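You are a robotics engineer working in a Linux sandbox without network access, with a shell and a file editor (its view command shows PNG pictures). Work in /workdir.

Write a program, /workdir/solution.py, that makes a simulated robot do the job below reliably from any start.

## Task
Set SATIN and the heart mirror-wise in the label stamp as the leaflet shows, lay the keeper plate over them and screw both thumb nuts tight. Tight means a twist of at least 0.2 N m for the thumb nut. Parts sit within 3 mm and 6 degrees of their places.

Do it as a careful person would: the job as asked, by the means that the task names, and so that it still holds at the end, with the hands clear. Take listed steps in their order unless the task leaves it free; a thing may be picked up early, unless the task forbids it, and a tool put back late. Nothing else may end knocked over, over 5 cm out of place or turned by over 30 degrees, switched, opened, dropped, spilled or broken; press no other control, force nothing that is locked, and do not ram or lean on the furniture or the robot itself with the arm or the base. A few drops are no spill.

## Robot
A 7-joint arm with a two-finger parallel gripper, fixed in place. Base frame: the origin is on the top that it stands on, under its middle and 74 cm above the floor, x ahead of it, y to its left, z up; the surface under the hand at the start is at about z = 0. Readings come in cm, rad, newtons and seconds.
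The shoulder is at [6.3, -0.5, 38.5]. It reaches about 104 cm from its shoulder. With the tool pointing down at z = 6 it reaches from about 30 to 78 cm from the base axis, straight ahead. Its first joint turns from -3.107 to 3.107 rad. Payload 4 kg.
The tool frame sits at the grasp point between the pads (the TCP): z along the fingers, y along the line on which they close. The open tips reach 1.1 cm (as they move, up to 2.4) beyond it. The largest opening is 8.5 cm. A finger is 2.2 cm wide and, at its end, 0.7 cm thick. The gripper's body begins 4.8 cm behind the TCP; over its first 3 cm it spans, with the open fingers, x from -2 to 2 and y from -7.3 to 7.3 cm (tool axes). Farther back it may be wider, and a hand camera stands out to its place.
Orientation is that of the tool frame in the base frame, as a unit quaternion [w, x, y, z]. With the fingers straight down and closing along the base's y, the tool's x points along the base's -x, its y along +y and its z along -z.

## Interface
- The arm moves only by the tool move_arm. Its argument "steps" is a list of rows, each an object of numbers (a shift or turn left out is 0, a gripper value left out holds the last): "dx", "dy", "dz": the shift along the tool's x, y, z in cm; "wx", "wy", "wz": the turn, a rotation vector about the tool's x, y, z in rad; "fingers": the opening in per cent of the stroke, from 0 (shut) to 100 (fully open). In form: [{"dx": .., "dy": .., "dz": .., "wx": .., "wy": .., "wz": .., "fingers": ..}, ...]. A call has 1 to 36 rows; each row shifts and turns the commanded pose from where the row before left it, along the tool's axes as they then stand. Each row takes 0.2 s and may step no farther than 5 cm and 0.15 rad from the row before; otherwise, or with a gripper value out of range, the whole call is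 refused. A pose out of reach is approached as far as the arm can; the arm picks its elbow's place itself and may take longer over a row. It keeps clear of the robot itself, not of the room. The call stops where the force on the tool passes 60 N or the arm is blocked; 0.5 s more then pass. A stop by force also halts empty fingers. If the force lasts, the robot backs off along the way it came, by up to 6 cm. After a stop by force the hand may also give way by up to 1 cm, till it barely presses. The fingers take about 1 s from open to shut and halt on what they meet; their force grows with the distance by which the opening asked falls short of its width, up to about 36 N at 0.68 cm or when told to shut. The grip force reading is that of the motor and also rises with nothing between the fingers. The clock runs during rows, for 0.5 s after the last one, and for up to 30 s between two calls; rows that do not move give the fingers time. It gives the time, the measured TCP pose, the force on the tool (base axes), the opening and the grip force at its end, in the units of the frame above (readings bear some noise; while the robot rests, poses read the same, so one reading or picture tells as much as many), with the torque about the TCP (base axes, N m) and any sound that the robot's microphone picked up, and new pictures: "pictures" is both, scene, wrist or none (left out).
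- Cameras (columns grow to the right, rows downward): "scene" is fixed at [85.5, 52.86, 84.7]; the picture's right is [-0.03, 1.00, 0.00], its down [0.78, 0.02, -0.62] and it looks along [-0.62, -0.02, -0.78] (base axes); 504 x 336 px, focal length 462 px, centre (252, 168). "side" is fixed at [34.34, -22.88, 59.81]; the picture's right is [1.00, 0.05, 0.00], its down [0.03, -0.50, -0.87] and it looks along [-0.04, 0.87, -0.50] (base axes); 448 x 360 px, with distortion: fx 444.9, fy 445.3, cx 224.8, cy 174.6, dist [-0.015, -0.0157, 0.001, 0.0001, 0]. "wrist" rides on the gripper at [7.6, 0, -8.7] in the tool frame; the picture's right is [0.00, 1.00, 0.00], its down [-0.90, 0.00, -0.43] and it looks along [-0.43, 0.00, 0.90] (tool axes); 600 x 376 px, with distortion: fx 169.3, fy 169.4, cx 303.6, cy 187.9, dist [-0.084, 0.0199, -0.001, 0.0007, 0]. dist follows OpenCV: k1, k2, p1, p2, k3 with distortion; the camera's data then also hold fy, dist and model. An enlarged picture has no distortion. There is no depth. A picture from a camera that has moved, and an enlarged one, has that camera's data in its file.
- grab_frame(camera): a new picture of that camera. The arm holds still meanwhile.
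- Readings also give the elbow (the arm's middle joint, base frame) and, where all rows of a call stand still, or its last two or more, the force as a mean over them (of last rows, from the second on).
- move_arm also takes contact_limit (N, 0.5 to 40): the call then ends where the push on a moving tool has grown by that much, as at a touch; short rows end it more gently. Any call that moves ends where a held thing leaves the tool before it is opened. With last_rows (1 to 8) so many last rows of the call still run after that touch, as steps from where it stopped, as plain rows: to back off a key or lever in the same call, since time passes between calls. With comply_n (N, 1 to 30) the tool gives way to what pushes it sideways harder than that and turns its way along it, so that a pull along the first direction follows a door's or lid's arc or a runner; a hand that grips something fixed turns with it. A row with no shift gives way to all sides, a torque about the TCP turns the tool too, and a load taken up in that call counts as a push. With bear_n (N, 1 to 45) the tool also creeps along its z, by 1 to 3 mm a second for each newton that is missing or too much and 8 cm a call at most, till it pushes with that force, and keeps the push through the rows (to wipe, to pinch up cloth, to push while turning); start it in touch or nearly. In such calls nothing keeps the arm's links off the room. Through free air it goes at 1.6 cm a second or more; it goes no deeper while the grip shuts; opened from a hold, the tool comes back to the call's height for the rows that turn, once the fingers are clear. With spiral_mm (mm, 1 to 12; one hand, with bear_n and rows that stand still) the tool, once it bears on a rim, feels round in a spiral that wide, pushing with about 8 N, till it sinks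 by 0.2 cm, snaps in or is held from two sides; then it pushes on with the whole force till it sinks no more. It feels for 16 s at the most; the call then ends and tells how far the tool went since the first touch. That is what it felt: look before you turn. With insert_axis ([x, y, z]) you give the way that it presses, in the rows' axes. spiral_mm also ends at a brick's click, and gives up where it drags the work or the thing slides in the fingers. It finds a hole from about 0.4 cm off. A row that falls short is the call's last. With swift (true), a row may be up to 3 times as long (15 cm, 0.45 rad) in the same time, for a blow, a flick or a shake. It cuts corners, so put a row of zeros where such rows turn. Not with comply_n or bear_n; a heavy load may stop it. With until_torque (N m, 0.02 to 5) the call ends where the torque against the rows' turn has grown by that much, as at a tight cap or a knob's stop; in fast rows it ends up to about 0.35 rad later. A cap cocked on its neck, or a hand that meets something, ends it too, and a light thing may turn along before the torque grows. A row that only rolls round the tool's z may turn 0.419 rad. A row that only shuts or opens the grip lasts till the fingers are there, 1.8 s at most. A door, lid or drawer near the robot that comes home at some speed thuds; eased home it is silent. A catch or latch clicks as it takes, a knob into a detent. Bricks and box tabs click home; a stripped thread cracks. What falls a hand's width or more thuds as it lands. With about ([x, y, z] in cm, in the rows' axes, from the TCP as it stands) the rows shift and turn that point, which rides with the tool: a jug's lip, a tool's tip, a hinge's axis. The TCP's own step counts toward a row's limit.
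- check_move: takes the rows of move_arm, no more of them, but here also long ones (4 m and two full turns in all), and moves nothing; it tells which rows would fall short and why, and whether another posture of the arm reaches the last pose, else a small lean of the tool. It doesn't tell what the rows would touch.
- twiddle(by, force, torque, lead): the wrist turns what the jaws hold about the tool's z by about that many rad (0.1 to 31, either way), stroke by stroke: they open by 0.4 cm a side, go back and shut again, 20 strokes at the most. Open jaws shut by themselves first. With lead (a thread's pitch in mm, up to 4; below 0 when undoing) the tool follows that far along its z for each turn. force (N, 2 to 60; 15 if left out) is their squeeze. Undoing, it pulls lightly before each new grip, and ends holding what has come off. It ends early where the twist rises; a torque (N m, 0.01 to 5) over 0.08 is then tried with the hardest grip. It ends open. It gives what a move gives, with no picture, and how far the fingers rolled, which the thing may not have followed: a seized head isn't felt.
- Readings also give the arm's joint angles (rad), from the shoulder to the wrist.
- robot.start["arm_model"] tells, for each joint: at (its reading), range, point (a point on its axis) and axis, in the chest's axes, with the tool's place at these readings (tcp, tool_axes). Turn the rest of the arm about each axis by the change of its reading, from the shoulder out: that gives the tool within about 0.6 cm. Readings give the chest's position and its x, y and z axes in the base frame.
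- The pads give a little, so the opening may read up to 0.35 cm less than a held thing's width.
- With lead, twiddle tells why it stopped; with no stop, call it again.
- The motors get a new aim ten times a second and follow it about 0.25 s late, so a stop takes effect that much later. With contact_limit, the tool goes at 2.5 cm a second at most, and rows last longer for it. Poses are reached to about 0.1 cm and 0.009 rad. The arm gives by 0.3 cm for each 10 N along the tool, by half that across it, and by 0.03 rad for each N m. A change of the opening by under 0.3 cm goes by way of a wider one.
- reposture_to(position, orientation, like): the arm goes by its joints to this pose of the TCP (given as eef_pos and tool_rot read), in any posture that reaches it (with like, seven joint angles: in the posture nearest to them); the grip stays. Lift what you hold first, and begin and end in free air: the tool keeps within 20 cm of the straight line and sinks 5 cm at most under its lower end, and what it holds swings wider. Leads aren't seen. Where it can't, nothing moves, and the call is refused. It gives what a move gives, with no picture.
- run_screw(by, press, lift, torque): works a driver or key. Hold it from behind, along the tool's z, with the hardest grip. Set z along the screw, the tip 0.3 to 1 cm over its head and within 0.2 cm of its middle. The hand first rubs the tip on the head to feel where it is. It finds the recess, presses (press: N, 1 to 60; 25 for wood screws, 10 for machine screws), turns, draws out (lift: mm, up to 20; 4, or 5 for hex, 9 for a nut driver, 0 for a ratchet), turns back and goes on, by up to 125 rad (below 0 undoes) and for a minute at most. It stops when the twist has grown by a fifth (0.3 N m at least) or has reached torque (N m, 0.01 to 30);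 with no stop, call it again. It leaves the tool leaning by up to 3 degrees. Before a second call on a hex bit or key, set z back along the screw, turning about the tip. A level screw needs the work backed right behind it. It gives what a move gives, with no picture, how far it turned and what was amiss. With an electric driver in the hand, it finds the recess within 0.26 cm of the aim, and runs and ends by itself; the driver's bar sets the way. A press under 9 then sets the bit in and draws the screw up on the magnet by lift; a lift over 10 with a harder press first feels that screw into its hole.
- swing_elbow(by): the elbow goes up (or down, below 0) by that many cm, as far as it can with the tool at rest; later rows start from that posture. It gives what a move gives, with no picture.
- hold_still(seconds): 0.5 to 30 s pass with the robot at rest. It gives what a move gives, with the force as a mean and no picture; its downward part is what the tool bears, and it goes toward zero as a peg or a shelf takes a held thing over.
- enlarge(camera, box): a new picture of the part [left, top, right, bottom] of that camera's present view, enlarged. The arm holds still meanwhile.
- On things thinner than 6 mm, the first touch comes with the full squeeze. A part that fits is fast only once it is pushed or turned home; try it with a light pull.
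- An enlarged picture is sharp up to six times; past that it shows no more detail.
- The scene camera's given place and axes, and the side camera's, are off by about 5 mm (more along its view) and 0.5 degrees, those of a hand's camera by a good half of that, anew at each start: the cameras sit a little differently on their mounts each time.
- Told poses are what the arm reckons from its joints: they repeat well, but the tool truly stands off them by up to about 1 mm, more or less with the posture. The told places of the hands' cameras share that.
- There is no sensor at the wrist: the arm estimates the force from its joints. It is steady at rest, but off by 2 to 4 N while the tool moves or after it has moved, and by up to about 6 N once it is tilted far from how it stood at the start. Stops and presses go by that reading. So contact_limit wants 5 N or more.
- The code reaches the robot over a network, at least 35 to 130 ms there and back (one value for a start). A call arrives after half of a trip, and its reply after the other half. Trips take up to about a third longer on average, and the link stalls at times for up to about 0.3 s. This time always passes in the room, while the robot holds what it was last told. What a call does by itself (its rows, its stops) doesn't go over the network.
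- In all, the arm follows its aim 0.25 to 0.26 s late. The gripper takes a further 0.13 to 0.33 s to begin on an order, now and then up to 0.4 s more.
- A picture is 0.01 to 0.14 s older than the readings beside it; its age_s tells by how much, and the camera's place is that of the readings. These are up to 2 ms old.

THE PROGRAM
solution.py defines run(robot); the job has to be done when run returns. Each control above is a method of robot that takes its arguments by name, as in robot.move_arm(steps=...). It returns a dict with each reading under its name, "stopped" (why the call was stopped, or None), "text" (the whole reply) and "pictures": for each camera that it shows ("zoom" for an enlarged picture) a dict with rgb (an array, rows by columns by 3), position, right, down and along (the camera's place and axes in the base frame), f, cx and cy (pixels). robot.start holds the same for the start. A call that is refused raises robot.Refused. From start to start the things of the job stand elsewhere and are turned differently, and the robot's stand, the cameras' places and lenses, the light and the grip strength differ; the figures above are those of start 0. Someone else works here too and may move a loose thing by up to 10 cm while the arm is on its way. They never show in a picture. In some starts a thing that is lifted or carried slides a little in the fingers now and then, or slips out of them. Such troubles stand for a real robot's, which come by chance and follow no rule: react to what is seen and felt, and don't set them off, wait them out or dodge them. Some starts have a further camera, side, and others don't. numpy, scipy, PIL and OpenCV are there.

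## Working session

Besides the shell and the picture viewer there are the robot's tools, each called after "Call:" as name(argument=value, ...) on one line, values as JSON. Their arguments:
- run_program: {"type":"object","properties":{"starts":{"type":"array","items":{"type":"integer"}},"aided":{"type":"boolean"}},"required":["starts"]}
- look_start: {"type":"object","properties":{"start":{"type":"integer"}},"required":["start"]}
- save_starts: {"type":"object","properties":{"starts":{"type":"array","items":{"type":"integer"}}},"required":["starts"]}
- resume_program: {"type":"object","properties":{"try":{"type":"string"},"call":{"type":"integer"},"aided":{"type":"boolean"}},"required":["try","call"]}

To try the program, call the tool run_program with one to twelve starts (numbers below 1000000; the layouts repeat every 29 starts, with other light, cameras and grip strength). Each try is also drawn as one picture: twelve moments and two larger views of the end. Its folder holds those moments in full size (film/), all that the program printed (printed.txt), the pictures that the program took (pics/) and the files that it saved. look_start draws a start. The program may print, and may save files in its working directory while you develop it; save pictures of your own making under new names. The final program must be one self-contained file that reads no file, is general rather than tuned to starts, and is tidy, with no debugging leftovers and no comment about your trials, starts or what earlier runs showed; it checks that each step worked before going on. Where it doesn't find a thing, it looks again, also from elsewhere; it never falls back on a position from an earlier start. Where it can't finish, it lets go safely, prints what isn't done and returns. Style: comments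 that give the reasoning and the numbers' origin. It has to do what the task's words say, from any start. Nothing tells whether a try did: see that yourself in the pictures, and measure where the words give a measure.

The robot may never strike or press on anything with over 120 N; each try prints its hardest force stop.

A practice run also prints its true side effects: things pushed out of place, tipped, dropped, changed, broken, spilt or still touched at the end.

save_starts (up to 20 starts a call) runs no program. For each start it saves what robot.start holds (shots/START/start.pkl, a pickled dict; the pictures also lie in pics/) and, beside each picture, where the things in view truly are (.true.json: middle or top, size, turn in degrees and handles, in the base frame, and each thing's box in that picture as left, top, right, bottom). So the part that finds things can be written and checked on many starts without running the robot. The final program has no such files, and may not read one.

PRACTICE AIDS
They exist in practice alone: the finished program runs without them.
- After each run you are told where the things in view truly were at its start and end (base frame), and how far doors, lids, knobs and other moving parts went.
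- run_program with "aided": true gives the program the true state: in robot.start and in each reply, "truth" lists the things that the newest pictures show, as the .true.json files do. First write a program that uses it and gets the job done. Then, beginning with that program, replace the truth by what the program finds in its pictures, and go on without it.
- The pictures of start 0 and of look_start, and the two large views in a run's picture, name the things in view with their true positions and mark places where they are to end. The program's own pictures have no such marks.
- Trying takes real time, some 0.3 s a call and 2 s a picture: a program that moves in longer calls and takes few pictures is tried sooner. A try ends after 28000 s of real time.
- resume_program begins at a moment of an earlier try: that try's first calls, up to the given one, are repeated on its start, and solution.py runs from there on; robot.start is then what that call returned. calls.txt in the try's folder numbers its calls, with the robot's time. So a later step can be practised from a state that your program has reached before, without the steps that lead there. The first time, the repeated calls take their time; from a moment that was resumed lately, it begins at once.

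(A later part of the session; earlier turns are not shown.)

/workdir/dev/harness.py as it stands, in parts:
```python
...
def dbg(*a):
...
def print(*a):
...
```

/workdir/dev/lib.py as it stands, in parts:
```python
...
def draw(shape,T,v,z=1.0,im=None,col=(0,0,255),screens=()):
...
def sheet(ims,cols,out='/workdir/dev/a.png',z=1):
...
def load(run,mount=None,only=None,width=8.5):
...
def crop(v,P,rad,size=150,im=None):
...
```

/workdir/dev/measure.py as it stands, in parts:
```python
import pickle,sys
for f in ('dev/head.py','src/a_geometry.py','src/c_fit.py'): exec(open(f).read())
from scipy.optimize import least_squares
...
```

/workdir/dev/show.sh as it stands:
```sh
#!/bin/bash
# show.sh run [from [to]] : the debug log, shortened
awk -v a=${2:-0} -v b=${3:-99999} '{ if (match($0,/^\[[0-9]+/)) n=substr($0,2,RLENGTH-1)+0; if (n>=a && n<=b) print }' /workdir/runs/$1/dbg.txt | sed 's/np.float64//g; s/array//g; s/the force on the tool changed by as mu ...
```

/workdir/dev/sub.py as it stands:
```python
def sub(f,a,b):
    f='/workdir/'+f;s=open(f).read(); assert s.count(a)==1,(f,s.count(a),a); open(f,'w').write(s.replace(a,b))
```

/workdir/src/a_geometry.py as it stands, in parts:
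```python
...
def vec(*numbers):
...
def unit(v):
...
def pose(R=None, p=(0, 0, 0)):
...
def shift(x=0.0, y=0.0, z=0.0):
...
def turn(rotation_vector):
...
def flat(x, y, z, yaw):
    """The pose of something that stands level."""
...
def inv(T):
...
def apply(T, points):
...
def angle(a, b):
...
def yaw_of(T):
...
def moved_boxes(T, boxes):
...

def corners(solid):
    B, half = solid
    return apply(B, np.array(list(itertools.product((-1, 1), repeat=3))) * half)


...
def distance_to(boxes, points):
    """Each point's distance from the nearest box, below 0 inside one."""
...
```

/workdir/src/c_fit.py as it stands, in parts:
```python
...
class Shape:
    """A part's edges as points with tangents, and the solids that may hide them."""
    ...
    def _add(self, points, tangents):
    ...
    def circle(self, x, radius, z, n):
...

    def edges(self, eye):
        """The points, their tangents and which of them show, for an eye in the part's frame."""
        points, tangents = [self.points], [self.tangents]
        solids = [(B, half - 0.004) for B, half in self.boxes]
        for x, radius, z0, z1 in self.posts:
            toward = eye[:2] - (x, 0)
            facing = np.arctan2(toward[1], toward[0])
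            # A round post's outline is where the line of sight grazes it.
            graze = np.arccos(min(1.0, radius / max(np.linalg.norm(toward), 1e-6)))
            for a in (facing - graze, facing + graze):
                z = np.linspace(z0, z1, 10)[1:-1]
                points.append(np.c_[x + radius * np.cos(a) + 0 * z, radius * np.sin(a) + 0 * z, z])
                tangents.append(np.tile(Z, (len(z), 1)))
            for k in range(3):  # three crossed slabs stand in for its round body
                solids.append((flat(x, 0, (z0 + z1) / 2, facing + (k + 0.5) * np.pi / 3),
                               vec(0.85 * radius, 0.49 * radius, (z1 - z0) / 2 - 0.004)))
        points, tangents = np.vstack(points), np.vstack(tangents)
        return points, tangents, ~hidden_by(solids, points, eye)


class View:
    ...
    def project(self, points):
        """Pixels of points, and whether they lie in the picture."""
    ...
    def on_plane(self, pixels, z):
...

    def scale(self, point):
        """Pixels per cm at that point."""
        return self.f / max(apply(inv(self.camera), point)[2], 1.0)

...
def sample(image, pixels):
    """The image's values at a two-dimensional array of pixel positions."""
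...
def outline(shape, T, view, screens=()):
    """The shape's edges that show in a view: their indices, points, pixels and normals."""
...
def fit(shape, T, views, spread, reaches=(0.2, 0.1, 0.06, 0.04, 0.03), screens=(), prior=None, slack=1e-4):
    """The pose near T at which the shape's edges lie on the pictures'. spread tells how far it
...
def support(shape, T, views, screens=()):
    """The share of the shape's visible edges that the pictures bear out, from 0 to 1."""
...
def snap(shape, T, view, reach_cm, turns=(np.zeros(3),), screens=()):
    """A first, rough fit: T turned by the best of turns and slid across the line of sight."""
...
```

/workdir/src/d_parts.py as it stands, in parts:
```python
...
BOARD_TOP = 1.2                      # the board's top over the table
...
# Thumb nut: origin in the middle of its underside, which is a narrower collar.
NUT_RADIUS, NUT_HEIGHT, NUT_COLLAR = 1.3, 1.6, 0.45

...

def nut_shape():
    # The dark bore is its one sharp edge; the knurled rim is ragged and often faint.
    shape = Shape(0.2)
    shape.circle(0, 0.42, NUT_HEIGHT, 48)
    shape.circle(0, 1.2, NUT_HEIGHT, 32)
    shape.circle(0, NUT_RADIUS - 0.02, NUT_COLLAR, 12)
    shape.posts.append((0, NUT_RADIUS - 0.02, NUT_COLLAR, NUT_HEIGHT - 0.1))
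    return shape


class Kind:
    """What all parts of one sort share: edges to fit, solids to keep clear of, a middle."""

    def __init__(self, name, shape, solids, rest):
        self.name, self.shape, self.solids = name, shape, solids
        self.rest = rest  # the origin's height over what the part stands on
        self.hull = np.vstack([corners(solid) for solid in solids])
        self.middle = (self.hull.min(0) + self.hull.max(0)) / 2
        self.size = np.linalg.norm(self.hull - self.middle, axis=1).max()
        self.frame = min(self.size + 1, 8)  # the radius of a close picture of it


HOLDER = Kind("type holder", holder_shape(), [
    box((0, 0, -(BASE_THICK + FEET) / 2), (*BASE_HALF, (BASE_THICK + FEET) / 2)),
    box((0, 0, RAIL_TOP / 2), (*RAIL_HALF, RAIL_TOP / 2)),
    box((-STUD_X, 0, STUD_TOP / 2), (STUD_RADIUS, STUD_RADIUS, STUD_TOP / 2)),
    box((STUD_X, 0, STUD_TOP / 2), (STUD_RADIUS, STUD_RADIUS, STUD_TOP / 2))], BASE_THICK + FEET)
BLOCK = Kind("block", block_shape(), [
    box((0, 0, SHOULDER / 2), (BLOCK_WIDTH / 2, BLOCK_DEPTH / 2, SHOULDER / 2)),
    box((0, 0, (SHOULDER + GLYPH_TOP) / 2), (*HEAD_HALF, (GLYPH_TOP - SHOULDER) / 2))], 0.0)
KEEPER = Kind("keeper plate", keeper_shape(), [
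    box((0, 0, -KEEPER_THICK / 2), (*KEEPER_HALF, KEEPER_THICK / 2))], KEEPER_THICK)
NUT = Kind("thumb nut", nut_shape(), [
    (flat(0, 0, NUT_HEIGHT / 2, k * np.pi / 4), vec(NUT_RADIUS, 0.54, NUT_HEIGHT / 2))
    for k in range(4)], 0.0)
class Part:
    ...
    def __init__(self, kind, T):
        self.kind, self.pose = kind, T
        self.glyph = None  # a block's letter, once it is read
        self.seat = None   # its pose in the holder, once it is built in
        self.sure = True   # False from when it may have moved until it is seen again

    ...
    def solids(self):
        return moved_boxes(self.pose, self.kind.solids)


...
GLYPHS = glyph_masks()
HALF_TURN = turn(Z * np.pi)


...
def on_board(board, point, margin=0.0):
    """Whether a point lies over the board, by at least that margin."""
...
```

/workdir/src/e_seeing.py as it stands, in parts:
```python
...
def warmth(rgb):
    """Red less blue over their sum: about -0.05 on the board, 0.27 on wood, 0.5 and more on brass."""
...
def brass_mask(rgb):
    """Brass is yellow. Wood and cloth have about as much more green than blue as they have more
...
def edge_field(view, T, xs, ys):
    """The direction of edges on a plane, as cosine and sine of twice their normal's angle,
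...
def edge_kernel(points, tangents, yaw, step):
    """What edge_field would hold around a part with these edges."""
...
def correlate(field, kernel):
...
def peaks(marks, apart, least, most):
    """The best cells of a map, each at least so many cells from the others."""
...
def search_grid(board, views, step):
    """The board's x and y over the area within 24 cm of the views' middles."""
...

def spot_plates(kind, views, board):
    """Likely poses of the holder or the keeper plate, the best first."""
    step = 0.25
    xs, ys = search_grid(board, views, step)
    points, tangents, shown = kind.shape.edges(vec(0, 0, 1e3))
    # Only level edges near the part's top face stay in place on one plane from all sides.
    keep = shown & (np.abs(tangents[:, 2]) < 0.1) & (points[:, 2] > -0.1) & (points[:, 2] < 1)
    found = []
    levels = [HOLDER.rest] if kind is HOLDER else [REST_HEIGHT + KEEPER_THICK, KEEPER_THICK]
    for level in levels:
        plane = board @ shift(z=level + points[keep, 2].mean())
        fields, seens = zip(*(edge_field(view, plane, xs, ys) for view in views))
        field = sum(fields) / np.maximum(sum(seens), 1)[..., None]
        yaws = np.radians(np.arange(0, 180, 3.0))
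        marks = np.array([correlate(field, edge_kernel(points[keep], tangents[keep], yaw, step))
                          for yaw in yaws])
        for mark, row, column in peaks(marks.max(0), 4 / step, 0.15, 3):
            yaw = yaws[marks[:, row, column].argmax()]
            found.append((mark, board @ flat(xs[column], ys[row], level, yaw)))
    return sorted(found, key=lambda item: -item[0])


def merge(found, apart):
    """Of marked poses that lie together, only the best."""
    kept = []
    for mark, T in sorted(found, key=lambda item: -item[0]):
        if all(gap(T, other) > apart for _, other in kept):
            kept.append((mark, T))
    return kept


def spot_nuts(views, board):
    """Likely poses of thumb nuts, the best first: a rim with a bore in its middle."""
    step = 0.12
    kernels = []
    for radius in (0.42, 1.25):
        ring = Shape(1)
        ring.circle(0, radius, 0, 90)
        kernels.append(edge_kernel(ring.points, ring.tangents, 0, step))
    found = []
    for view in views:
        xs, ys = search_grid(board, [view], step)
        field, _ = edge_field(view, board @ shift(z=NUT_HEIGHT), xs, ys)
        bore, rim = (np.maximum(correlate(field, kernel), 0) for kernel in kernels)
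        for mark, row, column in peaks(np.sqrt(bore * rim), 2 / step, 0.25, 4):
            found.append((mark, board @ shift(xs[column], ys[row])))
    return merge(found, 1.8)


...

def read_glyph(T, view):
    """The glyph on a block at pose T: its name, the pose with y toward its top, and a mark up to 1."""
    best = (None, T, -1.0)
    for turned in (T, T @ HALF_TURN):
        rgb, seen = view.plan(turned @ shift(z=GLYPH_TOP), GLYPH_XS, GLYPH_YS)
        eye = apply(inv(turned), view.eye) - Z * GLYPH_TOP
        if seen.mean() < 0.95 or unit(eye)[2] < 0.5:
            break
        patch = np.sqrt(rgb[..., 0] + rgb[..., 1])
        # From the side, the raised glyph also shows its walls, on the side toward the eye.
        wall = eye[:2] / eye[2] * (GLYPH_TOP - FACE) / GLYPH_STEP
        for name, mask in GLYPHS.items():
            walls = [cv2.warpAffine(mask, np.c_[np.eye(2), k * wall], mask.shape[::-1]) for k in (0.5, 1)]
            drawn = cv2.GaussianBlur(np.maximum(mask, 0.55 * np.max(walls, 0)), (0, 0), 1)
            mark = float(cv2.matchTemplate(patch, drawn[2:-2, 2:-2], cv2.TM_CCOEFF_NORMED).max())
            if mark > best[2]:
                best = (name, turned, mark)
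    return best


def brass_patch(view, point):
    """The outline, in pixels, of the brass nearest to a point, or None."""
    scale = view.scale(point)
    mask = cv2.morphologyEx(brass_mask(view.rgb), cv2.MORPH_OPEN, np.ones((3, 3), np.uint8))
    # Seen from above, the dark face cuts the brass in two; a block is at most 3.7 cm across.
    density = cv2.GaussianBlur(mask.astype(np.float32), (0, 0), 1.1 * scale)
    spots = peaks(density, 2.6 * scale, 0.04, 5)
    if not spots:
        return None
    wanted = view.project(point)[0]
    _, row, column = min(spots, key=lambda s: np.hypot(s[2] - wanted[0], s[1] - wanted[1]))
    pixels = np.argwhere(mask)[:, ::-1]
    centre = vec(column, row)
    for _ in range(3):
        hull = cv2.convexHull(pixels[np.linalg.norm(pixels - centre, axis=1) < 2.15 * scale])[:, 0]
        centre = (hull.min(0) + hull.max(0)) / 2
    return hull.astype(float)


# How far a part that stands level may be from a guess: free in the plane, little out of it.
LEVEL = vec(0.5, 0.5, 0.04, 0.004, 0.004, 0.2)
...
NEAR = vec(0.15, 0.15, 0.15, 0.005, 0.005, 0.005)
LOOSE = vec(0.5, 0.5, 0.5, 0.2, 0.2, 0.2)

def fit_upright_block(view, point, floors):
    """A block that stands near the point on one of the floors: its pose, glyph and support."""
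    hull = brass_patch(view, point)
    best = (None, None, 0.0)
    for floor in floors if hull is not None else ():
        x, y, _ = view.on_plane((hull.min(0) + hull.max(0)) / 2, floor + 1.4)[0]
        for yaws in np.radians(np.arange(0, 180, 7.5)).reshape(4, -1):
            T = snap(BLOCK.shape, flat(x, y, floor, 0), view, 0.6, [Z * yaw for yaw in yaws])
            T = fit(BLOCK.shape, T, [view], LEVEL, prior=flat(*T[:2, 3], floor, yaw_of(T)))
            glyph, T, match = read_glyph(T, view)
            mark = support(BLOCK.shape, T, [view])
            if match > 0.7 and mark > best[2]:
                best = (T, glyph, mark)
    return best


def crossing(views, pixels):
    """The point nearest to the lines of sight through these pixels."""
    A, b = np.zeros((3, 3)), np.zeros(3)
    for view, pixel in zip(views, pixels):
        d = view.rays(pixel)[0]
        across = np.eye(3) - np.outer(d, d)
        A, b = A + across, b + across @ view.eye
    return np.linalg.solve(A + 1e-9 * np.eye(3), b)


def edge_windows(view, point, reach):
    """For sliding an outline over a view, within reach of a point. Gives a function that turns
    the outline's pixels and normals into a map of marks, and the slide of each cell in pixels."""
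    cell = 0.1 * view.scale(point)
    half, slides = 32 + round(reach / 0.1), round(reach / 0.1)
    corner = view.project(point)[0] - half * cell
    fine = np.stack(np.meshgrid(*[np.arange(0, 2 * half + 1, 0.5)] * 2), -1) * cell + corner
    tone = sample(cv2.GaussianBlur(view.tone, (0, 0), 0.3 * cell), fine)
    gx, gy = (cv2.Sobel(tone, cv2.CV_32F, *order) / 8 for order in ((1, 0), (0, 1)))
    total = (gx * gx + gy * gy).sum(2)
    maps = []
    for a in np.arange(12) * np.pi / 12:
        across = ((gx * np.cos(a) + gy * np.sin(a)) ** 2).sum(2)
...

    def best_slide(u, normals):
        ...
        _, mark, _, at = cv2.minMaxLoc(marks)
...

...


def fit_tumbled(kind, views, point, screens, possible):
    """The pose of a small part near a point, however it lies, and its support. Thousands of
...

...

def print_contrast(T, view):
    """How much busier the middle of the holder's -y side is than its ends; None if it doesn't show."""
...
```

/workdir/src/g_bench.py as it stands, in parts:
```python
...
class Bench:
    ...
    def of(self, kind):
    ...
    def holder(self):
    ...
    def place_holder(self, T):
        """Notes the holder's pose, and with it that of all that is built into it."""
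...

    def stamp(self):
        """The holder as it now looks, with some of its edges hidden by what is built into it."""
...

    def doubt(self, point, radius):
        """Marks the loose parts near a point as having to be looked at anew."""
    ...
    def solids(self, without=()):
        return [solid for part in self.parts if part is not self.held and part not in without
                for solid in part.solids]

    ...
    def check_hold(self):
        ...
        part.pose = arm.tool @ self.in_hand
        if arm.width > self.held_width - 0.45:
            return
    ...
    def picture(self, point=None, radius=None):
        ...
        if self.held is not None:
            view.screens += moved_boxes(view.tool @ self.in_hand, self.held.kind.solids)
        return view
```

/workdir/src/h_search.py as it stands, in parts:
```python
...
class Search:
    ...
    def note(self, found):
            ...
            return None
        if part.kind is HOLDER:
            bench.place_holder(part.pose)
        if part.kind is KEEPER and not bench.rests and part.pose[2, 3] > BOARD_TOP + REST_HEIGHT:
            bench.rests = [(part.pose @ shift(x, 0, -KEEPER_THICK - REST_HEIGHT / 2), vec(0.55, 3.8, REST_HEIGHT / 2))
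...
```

View /workdir/dev/a.png

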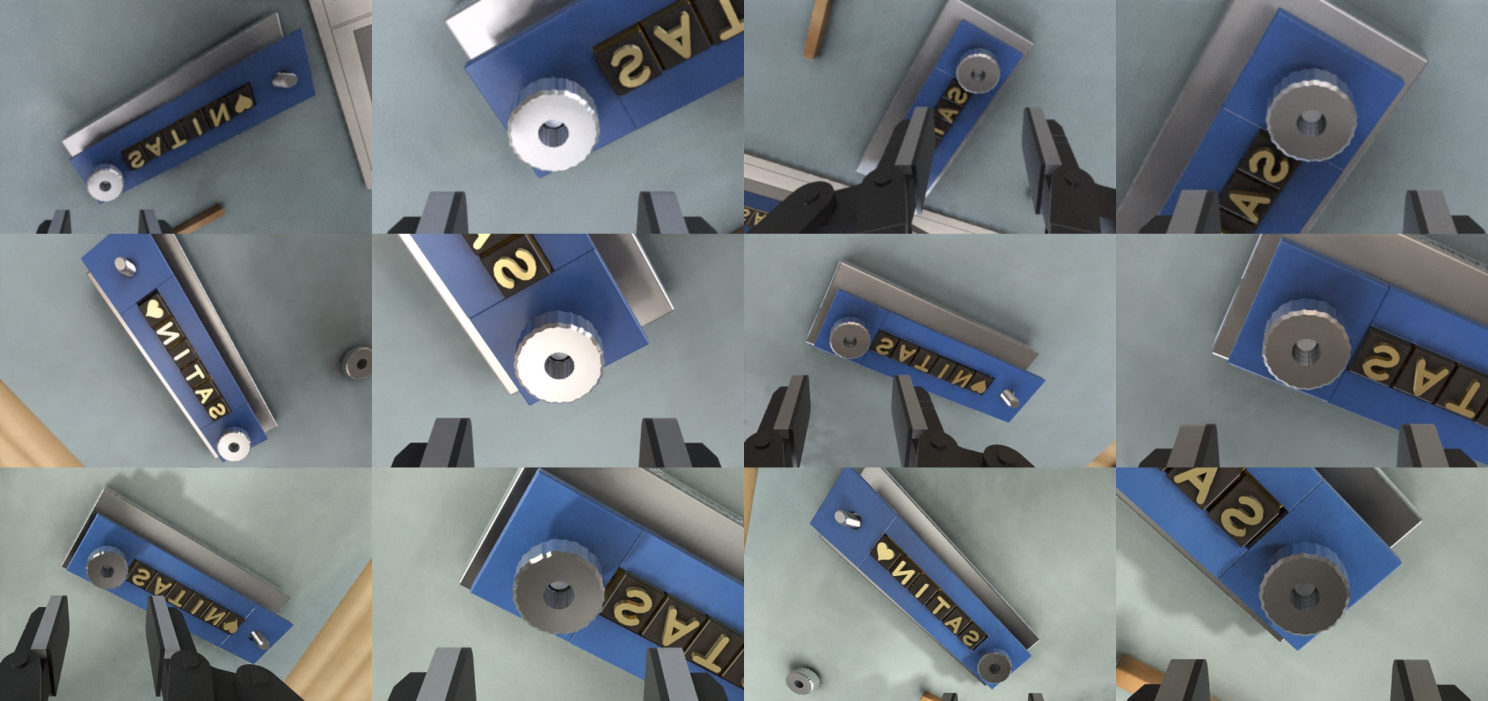

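```bash
cd /workdir && echo == 3; W=170 dev/show.sh 014_start3 270 335 | grep -v "holder 0.[789]" | head -40; echo == 27;  W=170 dev/show.sh 014_start27 278 356 | head -32
```

```text
== 3
[271 565s] nut height [-0. 0. 0.2] 0.38 [0.3 0.2 0.3 0.3 0.3 0.4 0.3 0.3 0.2 0.2 0.2 0.2 0.2 0.1 0.1 0.1 0.1 0.1]
[274 640s] STOP twiddle {'by': 31, 'torque': 0.4, 'lead': 1.25} the twist at the wrist rose to the torque asked for [-0.1, 3.3, 0.8]
[274 640s] twiddle 12.793 6 the twist at the wrist rose to the torque asked for dz -0.21 xy [-0.038 0.19 ] [-0.1 3.3 0.8] [-0.45, 0.1, -0.04]
[276 641s] holder 0.5 [0.14 0.292 0.007 0. 0. 0.002]
[277 641s] nut height [ 0.01 0. -0.32] 0.28 [0.3 0.3 0.2 0.1 0.2 0.1 0.1 0.1 0.1 0.1 0.1 0.1 0.1 0.1 0.1 0.2 0.1 0.1]
[280 680s] STOP twiddle {'by': 31, 'torque': 0.4, 'lead': 1.25} the twist at the wrist rose to the torque asked for [0.9, 2.0, -0.7]
[280 680s] twiddle 1.972 5 the twist at the wrist rose to the torque asked for dz 0.05 xy [ 0.175 -0.091] [ 0.9 2. -0.7] [-0.25, 0.16, 0.04]
[282 681s] holder 0.62 [-0.058 -0.104 -0.003 -0. 0.001 -0.009]
[283 681s] nut height [ 0. -0. -0.19] 0.36 [0.3 0.4 0.3 0.3 0.3 0.3 0.2 0.2 0.2 0.2 0.2 0.2 0.2 0.2 0.2 0.2 0.3 0.2]
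[287 701s] STOP twiddle {'by': 31, 'torque': 0.4, 'lead': 1.25} the twist at the wrist rose to the torque asked for [-0.4, 1.5, 1.0]
[287 701s] twiddle 0.663 2 the twist at the wrist rose to the torque asked for dz 0.02 xy [-0.005 0.074] [-0.4 1.5 1. ] [-0.23, -0.13, -0.03]
[288 702s] plan thumb nut ((0.0), 4.0, 0.0, 'pick', ([ 0.208, 69.408, 4.362, 0. , 0. , -0.222]), 'place', ([ 0.358, 49.965, 8.382, -0.004, -0.005, 0.211]), 'tilt', 0.01)
[290 704s] confirm thumb nut 0.75 | true thumb nut off [-0.14 0.02 0.03] yaw 159.0 tilt 0
[295 712s] STOP move_arm {} stopped in row 1: the held thing left the tool [0.5, 2.4, -1.4]
[295 712s] PRINT Trying again: the thumb nut slipped out of the fingers.
[298 714s] examine thumb nut [73.8 14.3 1.2] -> thumb nut [74.02 14.38 1.21] yaw -1.1 tilt 0.0 | true thumb nut off [0.02 0.08 0.01] yaw 157.0 tilt 0
[298 714s] plan thumb nut ((0.0), 4.0, 0.0, 'pick', ([ 0.208, 69.518, 4.357, -0. , -0. , -0.228]), 'place', ([ 0.358, 49.965, 8.382, -0.004, -0.005, 0.211]), 'tilt', 0.01
[300 716s] confirm thumb nut 0.75 | true thumb nut off [-0.1 -0.01 0.03] yaw 157.0 tilt 0
[304 723s] picked thumb nut 2.39 29.8
[306 725s] in hand thumb nut [0.69, 0.72] [ 0.015 0.029 0.162 -0. -0. -0. ]
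[307 725s] holder 0.69 [-0.189 1.042 0.012 0.001 -0. -0.115]
[309 728s] STOP move_arm {'contact_limit': 9.0} stopped in row 4: touch [4.2, -2.4, 1.3]
[309 728s] PRINT Trying again: the thumb nut met something on its way down.
[311 730s] in hand thumb nut [0.33, 0.57] [-0.435 0.039 0.64 0.001 0.438 -0. ]
[312 732s] STOP move_arm {'contact_limit': 9.0} stopped in row 3: touch [1.6, 0.0, -0.3]
[312 732s] PRINT Trying again: something lies where the thumb nut was to go.
[315 735s] examine type holder [54.9 23.8 2.8] -> None 
[317 737s] spot_plates [(0.38, 47.0, 30.0, 3.0), (0.36, 55.0, 12.0, 3.0), (0.35, 59.0, 12.0, 3.0)]
[319 740s] examine type holder [47.2 29.9 2.8] -> None 
[321 743s] examine type holder [55.2 11.6 2.8] -> None 
[323 744s] examine type holder [59.5 11.5 2.8] -> None 
[335 760s] spot_plates [(0.42, 15.0, 32.0, 3.0), (0.41, 15.0, 39.0, 3.0), (0.35, 67.0, 11.0, 3.0)]
== 27
[278 534s] plan thumb nut None
[278 534s] plan thumb nut ((0.25), 4.0, 0.0, 'pick', ([-0.53 , 78.639, 4.234, 0.092, -0.338, 0.268]), 'place', ([-0.476, 59.141, 4.22 , -0.017, -0.35 , -0.048]), 'tilt', 
[280 538s] confirm thumb nut 0.82 | true thumb nut off [0.07 0.05 0.02] yaw 160.0 tilt 0
[285 546s] picked thumb nut 2.59 35.2
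[287 548s] in hand thumb nut [0.54, 0.68] [-0.364 -0.187 0.168 -0.112 0.226 -0.002]
[293 558s] examine thumb nut [ 59.2 -27.4 1.2] -> thumb nut [ 59.58 -27.67 1.21] yaw -60.0 tilt 0.0 | true thumb nut off [0.08 0.03 0.01] yaw 141.0 tilt 0
[293 558s] plan thumb nut ((0.0), 4.0, 0.0, 'pick', ([-0.477, 60.306, 4.359, 0. , -0. , -0.047]), 'place', ([-0.281, 48.419, 8.108, 0.006, 0.004, 0.066]), 'tilt', 0.01)
[295 560s] confirm thumb nut 0.83 | true thumb nut off [0.01 0.04 0.02] yaw 141.0 tilt 0
[299 567s] picked thumb nut 2.56 35.1
[301 570s] in hand thumb nut [0.65, 0.66] [-0.047 -0.02 0.035 -0.001 0.003 0. ]
[302 570s] holder 0.83 [ 0.133 0.162 -0.06 0. -0.001 -0.001]
[305 574s] in hand thumb nut [0.73, 0.75] [-0.029 -0.001 0.084 -0.001 0.017 0. ]
[306 574s] holder 0.74 [-0.832 0.037 0.088 0.001 -0. 0.003]
[312 581s] STOP move_arm {'contact_limit': 9.0} stopped in row 5: touch [-2.3, 0.0, 0.7]
[314 600s] FELT (8, 2)
[315 602s] STOP move_arm {'contact_limit': 9.0} stopped in row 6: touch [-0.6, 0.6, -1.2]
[316 615s] STOP move_arm {'bear_n': 8, 'spiral_mm': 3, 'insert_axis': [-0.013244503531034624, 0.007514881324250437, 0.9998840481200305]} stopped in row 5: it sank and bea
[317 616s] FELT (8, 3)
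[318 618s] STOP move_arm {'contact_limit': 9.0} stopped in row 8: touch [-0.5, -1.1, 1.1]
[318 618s] PRINT Trying again: the thumb nut doesn't go into its place.
[321 622s] in hand thumb nut [0.32, 0.79] [ 0.326 0.216 0.179 0.153 -0.225 0.001]
[327 632s] examine thumb nut [ 57.1 -23.2 1.2] -> thumb nut [ 57.17 -23.19 1.21] yaw -60.0 tilt 0.0 | true thumb nut off [0.07 0.01 0.01] yaw 127.0 tilt 0
[327 632s] plan thumb nut ((0.0), 4.0, 0.0, 'pick', ([-0.426, 56.179, 4.361, 0. , 0. , -0.098]), 'place', ([-0.287, 47.726, 8.151, 0.008, 0.005, 0.072]), 'tilt', 0.01)
[329 634s] confirm thumb nut 0.83 | true thumb nut off [ 0.01 -0.01 0.02] yaw 127.0 tilt 0
[333 640s] picked thumb nut 2.4 35.2
[335 642s] in hand thumb nut [0.69, 0.69] [-0.047 -0.01 0.018 0.002 0.009 0. ]
[336 642s] holder 0.86 [ 0.944 0.017 0.046 0.002 0. -0.002]
[339 646s] in hand thumb nut [0.76, 0.77] [-0.019 0.005 0.066 -0.004 0.02 0. ]
[340 646s] holder 0.92 [ 0.045 -0.05 0.033 0.001 0.001 -0.002]
[346 653s] STOP move_arm {'contact_limit': 9.0} stopped in row 8: touch [-0.2, -0.6, -0.6]
[346 653s] lowered [ 0.025 -0.036 1.05 ] [-0.2 -0.6 -0.6]
[349 656s] holder 0.9 [-0.027 0.03 -0.014 0.001 0.001 0.001]
```

View /workdir/runs/014_start3/film.png

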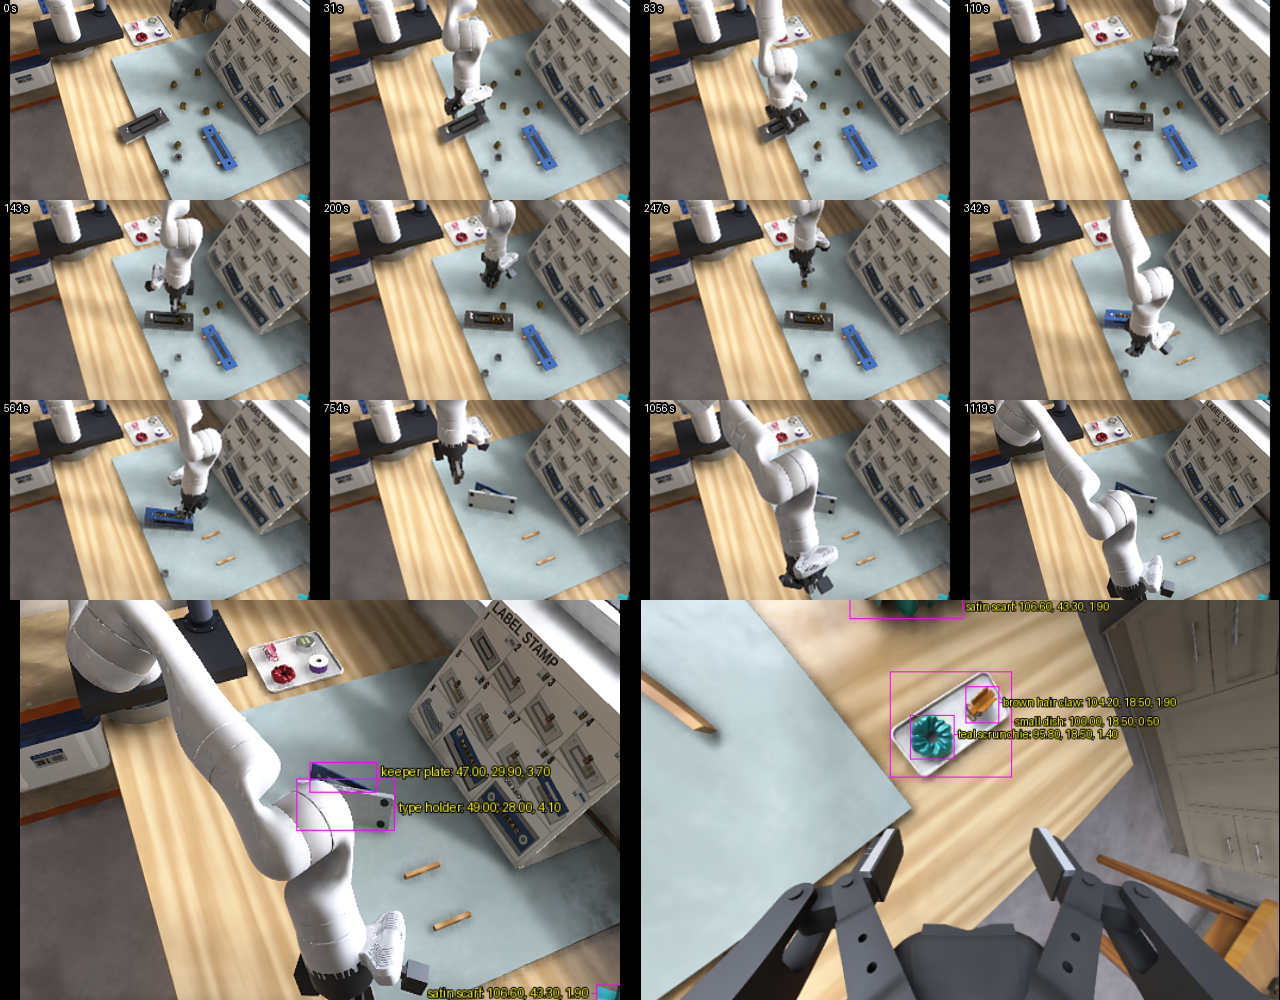

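```bash
cd /workdir && grep -h "SHOTS\|ERR" runs/014_start{0,17,19}/dbg.txt | cut -c1-120; cat > /tmp/v.py <<'EOF'
exec(open('/workdir/dev/lib.py').read())
ims=[]
for run in ('014_start0','014_start17','014_start19'):
    for m in re.finditer(r'\[(\d+) \d+s\] SHOTS (.*?) \[(.*?)\]',open(f'/workdir/runs/{run}/dbg.txt').read()):
        n=int(m.group(1));p=np.array(m.group(3).split(),float)
        if 'nut' in m.group(2):
            ims+=[crop(v,p,2.3,170) for v in load(run,only=range(n,n+12))[1:5]]
sheet(ims,8)
EOF
python3 /tmp/v.py
```

```text
[50 101s] SHOTS thumb nut [16.  45.7  2.4] -179.0 90
[72 144s] SHOTS thumb nut [13.2 37.3  2.4] 75.0 90
[91 180s] SHOTS keeper plate [41.3 79.8  2.7] 45.0 0
[99 190s] ERR Traceback (most recent call last):
[113 212s] SHOTS letter i block [23.6 54.5  2.4] -139.0 90
[50 102s] SHOTS thumb nut [46.1 32.2  2.4] 120.0 90
[74 150s] SHOTS thumb nut [35.4 20.   2.4] 43.0 90
[94 194s] SHOTS keeper plate [75.1 34.7  2.7] 3.0 0
[113 224s] SHOTS letter t block [63.7 22.6  2.7] 167.0 0
[121 239s] ERR Traceback (most recent call last):
[76 151s] SHOTS thumb nut [47.8 14.3  2.4] 59.0 90
[98 194s] SHOTS thumb nut [38.5 16.5  2.4] -137.0 90
[117 227s] SHOTS keeper plate [79.9 31.9  2.7] -1.0 0
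[136 259s] SHOTS letter n block [60.8 13.8  2.7] -8.0 0
[155 292s] SHOTS letter s block [56.3 15.2  2.4] -14.0 90
```

View /workdir/dev/a.png

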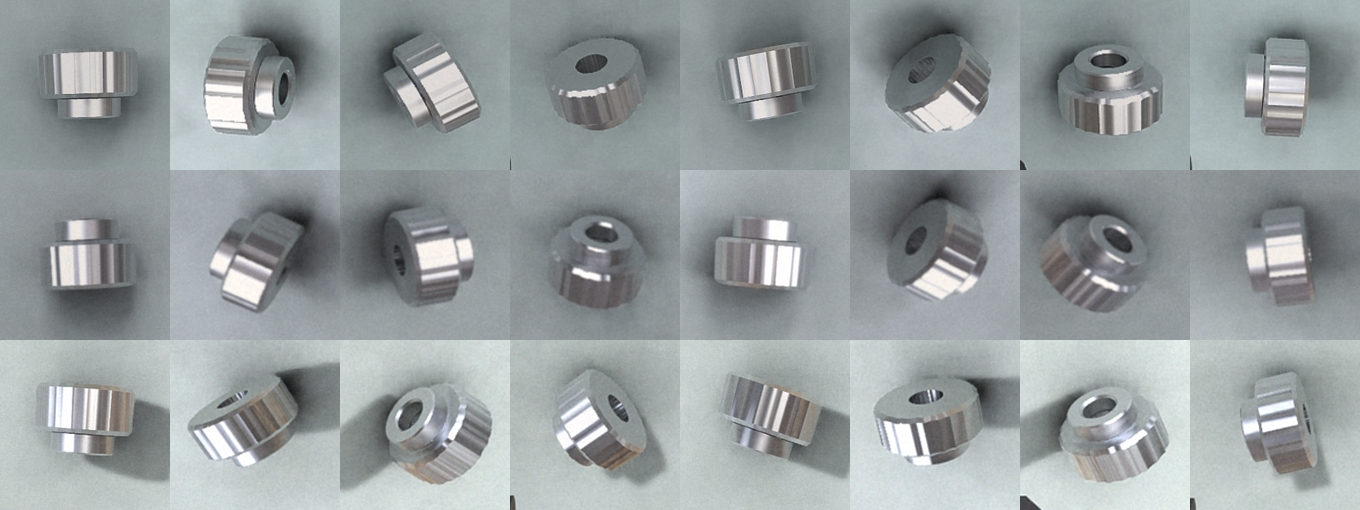

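```bash
cd /workdir && python3 - <<'EOF'
import sys,re; sys.path.insert(0,'/workdir/dev')
from sub import sub
def between(f,a,b,new):
    f='/workdir/'+f;s=open(f).read();i=s.index(a);j=s.index(b,i) if b else len(s);open(f,'w').write(s[:i]+new+s[j:])
# ---- shapes
sub('src/c_fit.py','''    def edges(self, eye):''','''    def joined(self, other, T):
        """This shape together with the edges of another one that sits at pose T in it."""
        both = copy.copy(self)
        both._add(apply(T, other.points), other.tangents @ T[:3, :3].T)
        return both

    def edges(self, eye):''')
sub('src/c_fit.py','''    def scale(self, point):''','''    def covered(self, boxes):
        """A mask of the pixels that the boxes take up."""
        mask = np.zeros((self.height, self.width), np.uint8)
        for solid in boxes:
            if (apply(inv(self.camera), corners(solid))[:, 2] > 1).all():
                pixels = np.clip(self.project(corners(solid))[0], -9999, 9999)
                cv2.fillConvexPoly(mask, cv2.convexHull(np.round(pixels).astype(np.int32)), 1)
        return mask > 0

    def scale(self, point):''')
sub('src/a_geometry.py','''def corners(solid):''','''def grown(boxes, margin):
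    return [(B, half + margin) for B, half in boxes]


def corners(solid):''')
sub('src/d_parts.py','NUT_RADIUS, NUT_HEIGHT, NUT_COLLAR = 1.3, 1.6, 0.45','NUT_RADIUS, NUT_HEIGHT, BORE_RADIUS = 1.3, 1.6, 0.42\nCOLLAR_RADIUS, COLLAR_HEIGHT = 0.8, 0.5')
between('src/d_parts.py','def nut_shape():','class Kind:','''def nut_shape():
    # The dark bore is its one sharp edge; the knurled rim is ragged and often faint.
    shape = Shape(0.2)
    shape.circle(0, BORE_RADIUS, NUT_HEIGHT, 48)
    shape.circle(0, NUT_RADIUS - 0.1, NUT_HEIGHT, 32)
    shape.circle(0, NUT_RADIUS - 0.05, COLLAR_HEIGHT, 24)
    shape.circle(0, COLLAR_RADIUS - 0.03, 0, 24)
    shape.circle(0, BORE_RADIUS, 0, 48)
    shape.posts.append((0, NUT_RADIUS - 0.02, COLLAR_HEIGHT, NUT_HEIGHT - 0.1))
    shape.posts.append((0, COLLAR_RADIUS, 0, COLLAR_HEIGHT))
    return shape


def ring(radius):
    shape = Shape(1)
    shape.circle(0, radius, 0, 90)
    return shape


''')
sub('src/d_parts.py','''        self.kind, self.pose = kind, T
''','''        self.kind, self.pose = kind, T
        self.shape, self.boxes = kind.shape, kind.solids  # the holder's grow as it fills
''')
sub('src/d_parts.py','return moved_boxes(self.pose, self.kind.solids)','return moved_boxes(self.pose, self.boxes)')
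sub('src/d_parts.py','''        self.sure = True   # False''','''        self.turned = 0.0  # how far a nut has been screwed onto its stud
        self.tight = 0     # how many times running it has then been found tight
        self.sure = True   # False''')
sub('src/d_parts.py','HALF_TURN = turn(Z * np.pi)','HALF_TURN = turn(Z * np.pi)\nNUT_FLIP = shift(z=NUT_HEIGHT) @ turn(Y * np.pi)')
# ---- bench
between('src/g_bench.py','    def stamp(self):','    def doubt(','''    def seat(self, part, seat):
        """Notes that a part is built into the holder at a pose, or, with None, that it isn't."""
        part.seat, holder = seat, self.holder
        inside = [solid for other in self.parts if other.seat is not None
                  for solid in moved_boxes(other.seat, other.boxes)]
        holder.shape = copy.copy(HOLDER.shape)
        holder.shape.boxes, holder.boxes = HOLDER.shape.boxes + inside, HOLDER.solids + inside
        # The keeper hides most of the holder, but sits on the studs to 0.05 cm and has crisp edges.
        for keeper in self.of(KEEPER):
            if keeper.seat is not None:
                holder.shape = holder.shape.joined(KEEPER.shape, keeper.seat)
        self.place_holder(holder.pose)

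''')
sub('src/g_bench.py','''        return [solid for part in self.parts if part is not self.held and part not in without
                for solid in part.solids]''','''        """The boxes of the parts that stand on the bench."""
        return [solid for part in self.parts if part.seat is None and part is not self.held and part not in without
                for solid in part.solids]

    def known(self):
        """The boxes of all things whose place is beyond doubt."""
        return self.solids(without=[part for part in self.parts if not part.sure]) + self.rests

    def floors(self, point):
        """The heights of whatever a small part near the point may stand on."""
        floors = [BOARD_TOP] * bool(on_board(self.board, point, -3)) + [0.0] * (not on_board(self.board, point, 3))
        for solid in self.known():
            top = corners(solid)[:, 2].max()
            if distance_to([solid], vec(*point[:2], top)[None])[0] < 1.5 and min(solid[1][:2]) > 0.7:
                floors += [top] * all(abs(top - floor) > 0.15 for floor in floors)
        return floors''')
sub('src/g_bench.py','''        if arm.width > self.held_width - 0.45:''','''        if part.kind is HOLDER:
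            self.place_holder(part.pose)
        if arm.width > self.held_width - 0.45:''')
sub('src/g_bench.py','moved_boxes(view.tool @ self.in_hand, self.held.kind.solids)','moved_boxes(view.tool @ self.in_hand, self.held.boxes)')
# ---- seeing
between('src/e_seeing.py','def spot_plates(','def merge(','''def spot_plates(part_shape, levels, views, board):
    """Likely poses of the holder or the keeper plate with its origin at one of the levels over
    the board, the best first."""
    step = 0.25
    xs, ys = search_grid(board, views, step)
    points, tangents, shown = part_shape.edges(vec(0, 0, 1e3))
    # Only level edges of about one height stay in place on one plane from all sides.
    keep = shown & (np.abs(tangents[:, 2]) < 0.1)
    keep &= np.abs(points[:, 2] - np.median(points[keep, 2])) < 0.9
    found = []
    for level in levels:
        plane = board @ shift(z=level + points[keep, 2].mean())
        fields, seens = zip(*(edge_field(view, plane, xs, ys) for view in views))
        field = sum(fields) / np.maximum(sum(seens), 1)[..., None]
        yaws = np.radians(np.arange(0, 180, 3.0))
        marks = np.array([correlate(field, edge_kernel(points[keep], tangents[keep], yaw, step))
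                          for yaw in yaws])
        for mark, row, column in peaks(marks.max(0), 4 / step, 0.15, 3):
            yaw = yaws[marks[:, row, column].argmax()]
            found.append((mark, board @ flat(xs[column], ys[row], level, yaw)))
    return sorted(found, key=lambda item: -item[0])


''')
between('src/e_seeing.py','def spot_nuts(','def read_glyph(','''def spot_nuts(views, board, levels):
    """Likely poses of thumb nuts that lie flat, the best first: a rim with a bore in its middle."""
    step = 0.12
    kernels = [edge_kernel(shape.points, shape.tangents, 0, step)
               for shape in (ring(BORE_RADIUS), ring(NUT_RADIUS - 0.05))]
    found = []
    for view, level in itertools.product(views, levels):
        xs, ys = search_grid(board, [view], step)
        field, _ = edge_field(view, board @ shift(z=level + NUT_HEIGHT), xs, ys)
        bore, rim = (np.maximum(correlate(field, kernel), 0) for kernel in kernels)
        for mark, row, column in peaks(np.sqrt(bore * rim), 2 / step, 0.25, 4):
            found.append((mark, board @ shift(xs[column], ys[row], level)))
    return merge(found, 1.8)


def spot_patches(views, board, masks, least):
    """Likely places of small parts, the best first: patches of about their size in the views' masks."""
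    step = 0.12
    found = []
    for view, mask in zip(views, masks):
        xs, ys = search_grid(board, [view], step)
        points = apply(board, np.stack(np.meshgrid(xs, ys, [1.2]), -1)[:, :, 0])
        pixels, inside = view.project(points)
        laid = sample(mask.astype(np.float32), pixels) * inside
        # A part stands alone; a wide area or a long line is something else.
        marks = cv2.GaussianBlur(laid, (0, 0), 1 / step) - 1.5 * cv2.GaussianBlur(laid, (0, 0), 3 / step)
        for mark, row, column in peaks(marks.astype(np.float32), 2.6 / step, least, 10):
            T = board @ shift(xs[column], ys[row])
            steep = -unit(T[:3, 3] - view.eye)[2]  # a view from above places it best
            found.append((min(mark, 3 * least) * steep, T))
    return merge(found, 2.4)


def stray_brass(view, blocks):
    """The pixels that show brass, but none of these boxes."""
    return (brass_mask(view.rgb) > 0) & ~view.covered(view.screens + grown(blocks, 0.15))


def stray_steel(view, boxes):
    """The pixels that show grey with sharp contrasts, as knurled steel has, but none of these boxes."""
    rgb = view.rgb.astype(np.float32)
    near = np.ones((5, 5), np.uint8)
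    busy = (cv2.dilate(view.tone, near) - cv2.erode(view.tone, near)).mean(2) > 22
    grey = np.abs(warmth(cv2.blur(rgb, (3, 3)))) < 0.13
    return busy & grey & ~view.covered(view.screens + grown(boxes, 0.3))


''')
between('src/e_seeing.py','def brass_patch(','# How far a part that stands','''def patch_middle(view, mask, point):
    """The middle, in pixels, of the mask's patch nearest to a point; None if there is none."""
    scale = view.scale(point)
    mask = cv2.morphologyEx(mask.astype(np.uint8), cv2.MORPH_OPEN, np.ones((3, 3), np.uint8))
    # Seen from above, a block's dark face cuts its brass in two; it is at most 3.7 cm across.
    density = cv2.GaussianBlur(mask.astype(np.float32), (0, 0), 1.1 * scale)
    spots = peaks(density, 2.6 * scale, 0.04, 5)
    if not spots:
        return None
    wanted = view.project(point)[0]
    _, row, column = min(spots, key=lambda s: np.hypot(s[2] - wanted[0], s[1] - wanted[1]))
    pixels = np.argwhere(mask)[:, ::-1]
    middle = vec(column, row)
    for _ in range(3):
        patch = pixels[np.linalg.norm(pixels - middle, axis=1) < 2.15 * scale]
        if not len(patch):
            return None
        middle = (patch.min(0) + patch.max(0)) / 2
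    return middle


''')
between('src/e_seeing.py','def fit_upright_block(','def crossing(','''def fit_upright_block(view, pixel, floors):
    """A block that shows round a pixel and stands on one of the floors: its pose, glyph and support."""
    best = (None, None, 0.0)
    for floor in floors:
        x, y, _ = view.on_plane(pixel, floor + 1.4)[0]
        for yaws in np.radians(np.arange(0, 180, 7.5)).reshape(4, -1):
            T = snap(BLOCK.shape, flat(x, y, floor, 0), view, 0.7, [Z * yaw for yaw in yaws])
            T = fit(BLOCK.shape, T, [view], LEVEL, prior=flat(*T[:2, 3], floor, yaw_of(T)))
            glyph, T, match = read_glyph(T, view)
            mark = support(BLOCK.shape, T, [view])
            if match > 0.7 and mark > best[2]:
                best = (T, glyph, mark)
    return best


def fit_flat_nut(view, point, floors):
    """A nut that lies flat near a point on one of the floors, either way up: its pose and support."""
    pixel = view.project(point)[0]
    guesses = [flat(*view.on_plane(pixel, floor + NUT.middle[2])[0, :2], floor, 0) for floor in floors]
    T, mark = max((fit_level(NUT.shape, guess, view, 1.5) for guess in guesses), key=lambda found: found[1])
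    # Either way up it shows a bore and a rim; only upside down, its collar's rim between them.
    flipped = fit(NUT.shape, T @ NUT_FLIP, [view], LEVEL, (0.1, 0.06, 0.05))
    if support(ring(COLLAR_RADIUS - 0.03), flipped, [view]) > 0.45:
        return flipped, support(NUT.shape, flipped, [view])
    return T, mark


''')
sub('src/e_seeing.py','def edge_windows(view, point, reach):\n    """For sliding an outline over a view, within reach of a point.','def edge_windows(view, point, size, reach):\n    """For sliding an outline of some size over a view, within reach of a point.')
sub('src/e_seeing.py','half, slides = 32 + round(reach / 0.1), round(reach / 0.1)','half, slides = round((1.2 * size + 0.7 + reach) / 0.1), round(reach / 0.1)')
between('src/e_seeing.py','def fit_tumbled(','def print_contrast(','''def fit_tumbled(kind, attitudes, views, point, possible):
    """The pose of a part whose middle is near a point, and its support. All the attitudes are
    slid over the first view, the best of them over the others, and the best of those are
    fitted; possible tells whether a pose can be."""
    found = [[0.0, R, []] for R in attitudes]
    for view in views:
        best_slide, middle = edge_windows(view, point, kind.size, 1.4), view.project(point)[0]
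        for item in found:
            _, _, u, normals = outline(kind.shape, pose(item[1], point) @ shift(*-kind.middle), view)
            mark, slide = best_slide(u, normals) if len(u) else (0.0, 0.0)
            item[0] += mark
            item[2].append(middle + slide)
        found = sorted(found, key=lambda item: -item[0])[:500]
    best, tried = (None, 0.0), []
    axes = slice(2, 3) if kind is NUT else slice(0, 3)  # a nut's spin doesn't show
    for _, R, middles in found:
        if len(tried) == 30 or any(np.linalg.norm((R - Q)[:, axes], axis=0).max() * kind.size < 0.4 for Q in tried):
            continue
        tried.append(R)
        T = pose(R, crossing(views, middles)) @ shift(*-kind.middle)
        # The views disagree by a millimetre or two, so each is judged on its own.
        T = fit(kind.shape, T, views, LOOSE, (0.3, 0.25, 0.2, 0.15, 0.1, 0.06), slack=0.1)
        mark = np.mean([support(kind.shape, fit(kind.shape, T, [view], NEAR, (0.2, 0.1, 0.06)), [view])
                        for view in views])
        if mark > best[1] and possible(T):
            best = (T, float(mark))
    return best


def fit_level(shape, guess, view, reach, screens=(), spread=LEVEL, rises=(0.0,)):
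    """A part that lies as guessed, but for a slide of up to reach and a slight turn: its pose
    and support. Where the part's or the camera's height is in doubt, each of rises is tried."""
    turns = [Z * 0] if shape is NUT.shape else [Z * a for a in np.linspace(-0.06, 0.06, 5)]
    best = (guess, 0.0)
    for rise in rises:
        T = guess
        for slide in (reach, 0.3):
            T = snap(shape, T, view, slide, turns, screens)
            # The slide was across the line of sight; follow that line back to the part's level.
            ray = T[:3, 3] - view.eye
            T = pose(p=ray * (guess[2, 3] + rise - T[2, 3]) / ray[2]) @ T
        T = fit(shape, T, [view], spread, (0.3, 0.2, 0.15, 0.1, 0.06, 0.05), screens)
        best = max(best, (T, support(shape, T, [view], screens)), key=lambda found: found[1])
    return best


''')
EOF
cat > /tmp/v.py <<'EOF'
exec(open('/workdir/dev/lib.py').read())
ims=[];rng=np.random.default_rng(0)
att=list(Rotation.random(1000, random_state=0).as_matrix())
for run in ('014_start0','014_start17','014_start19'):
    for m in re.finditer(r'\[(\d+) \d+s\] SHOTS (.*?) \[(.*?)\]',open(f'/workdir/runs/{run}/dbg.txt').read()):
        n=int(m.group(1));p=np.array(m.group(3).split(),float)
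        if 'nut' in m.group(2):
            A=load(run,only=range(n,n+12));V=A[1:4];t0=time.time()
            px=[patch_middle(v,stray_steel(v,[]),p+rng.uniform(-1,1,3)) for v in V];q=crossing(V,px)
            T,mk=fit_tumbled(NUT,att,V,q,lambda T:True)
            Tf,mf=fit_flat_nut(V[0],p,[1.2])
            sp=spot_patches(A[:1],flat(*p[:2],1.2,0),[stray_steel(A[0],[])],0.03)
            print(run,'q',q-p,round(mk,2),apply(T,NUT.middle)-p,'tilt',round(np.degrees(angle(T[:3,2],Z))),round(time.time()-t0,1),'flat',round(mf,2),[(round(a,2),round(np.linalg.norm((S[:3,3]-p)[:2]),1)) for a,S in sp[:6]])
            ims+=[crop(v,p,2.3,170,draw(NUT.shape,T,v)) for v in V]+[crop(A[0],p,8,170,np.repeat(stray_steel(A[0],[])[...,None],3,2).astype(np.uint8)*255)]
sheet(ims,8)
EOF
python3 /tmp/v.py | sed 's/np.float64//g'
```

```text
014_start0 q [ 0.085  0.102 -0.01 ] 0.62 [-0.008  0.045  0.024] tilt 86 2.8 flat 0.33 [((0.09), (0.3)), ((0.09), (9.1)), ((0.08), (17.9)), ((0.08), (17.8)), ((0.08), (18.6)), ((0.08), (19.7))]
014_start0 q [ 0.081 -0.12   0.078] 0.56 [-0.048 -0.061  0.066] tilt 89 2.8 flat 0.24 [((0.09), (0.3)), ((0.09), (8.7)), ((0.08), (13.7)), ((0.08), (15.7)), ((0.08), (15.9)), ((0.08), (18.2))]
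014_start17 q [-0.024 -0.066  0.079] 0.49 [ 0.107 -0.052 -0.122] tilt 90 2.7 flat 0.39 [((0.09), (0.1)), ((0.09), (9.3)), ((0.08), (12.9)), ((0.08), (16.4)), ((0.08), (17.5)), ((0.08), (18.6))]
014_start17 q [-0.119 -0.319  0.041] 0.59 [-0.086 -0.069  0.054] tilt 90 2.8 flat 0.23 [((0.09), (0.2)), ((0.09), (9.4)), ((0.09), (8.4)), ((0.09), (11.3)), ((0.09), (12.6)), ((0.08), (13.8))]
014_start19 q [-0.246 -0.519  0.149] 0.59 [ 0.139 -0.059  0.057] tilt 87 2.8 flat 0.35 [((0.09), (0.2)), ((0.09), (7.3)), ((0.09), (7.8)), ((0.08), (12.4)), ((0.08), (13.2)), ((0.08), (15.7))]
014_start19 q [-0.261 -0.517  0.221] 0.42 [-0.194 -0.482  0.289] tilt 88 2.7 flat 0.29 [((0.09), (0.3)), ((0.09), (7.5)), ((0.09), (9.7)), ((0.09), (9.6)), ((0.08), (12.4)), ((0.08), (15.3))]
```

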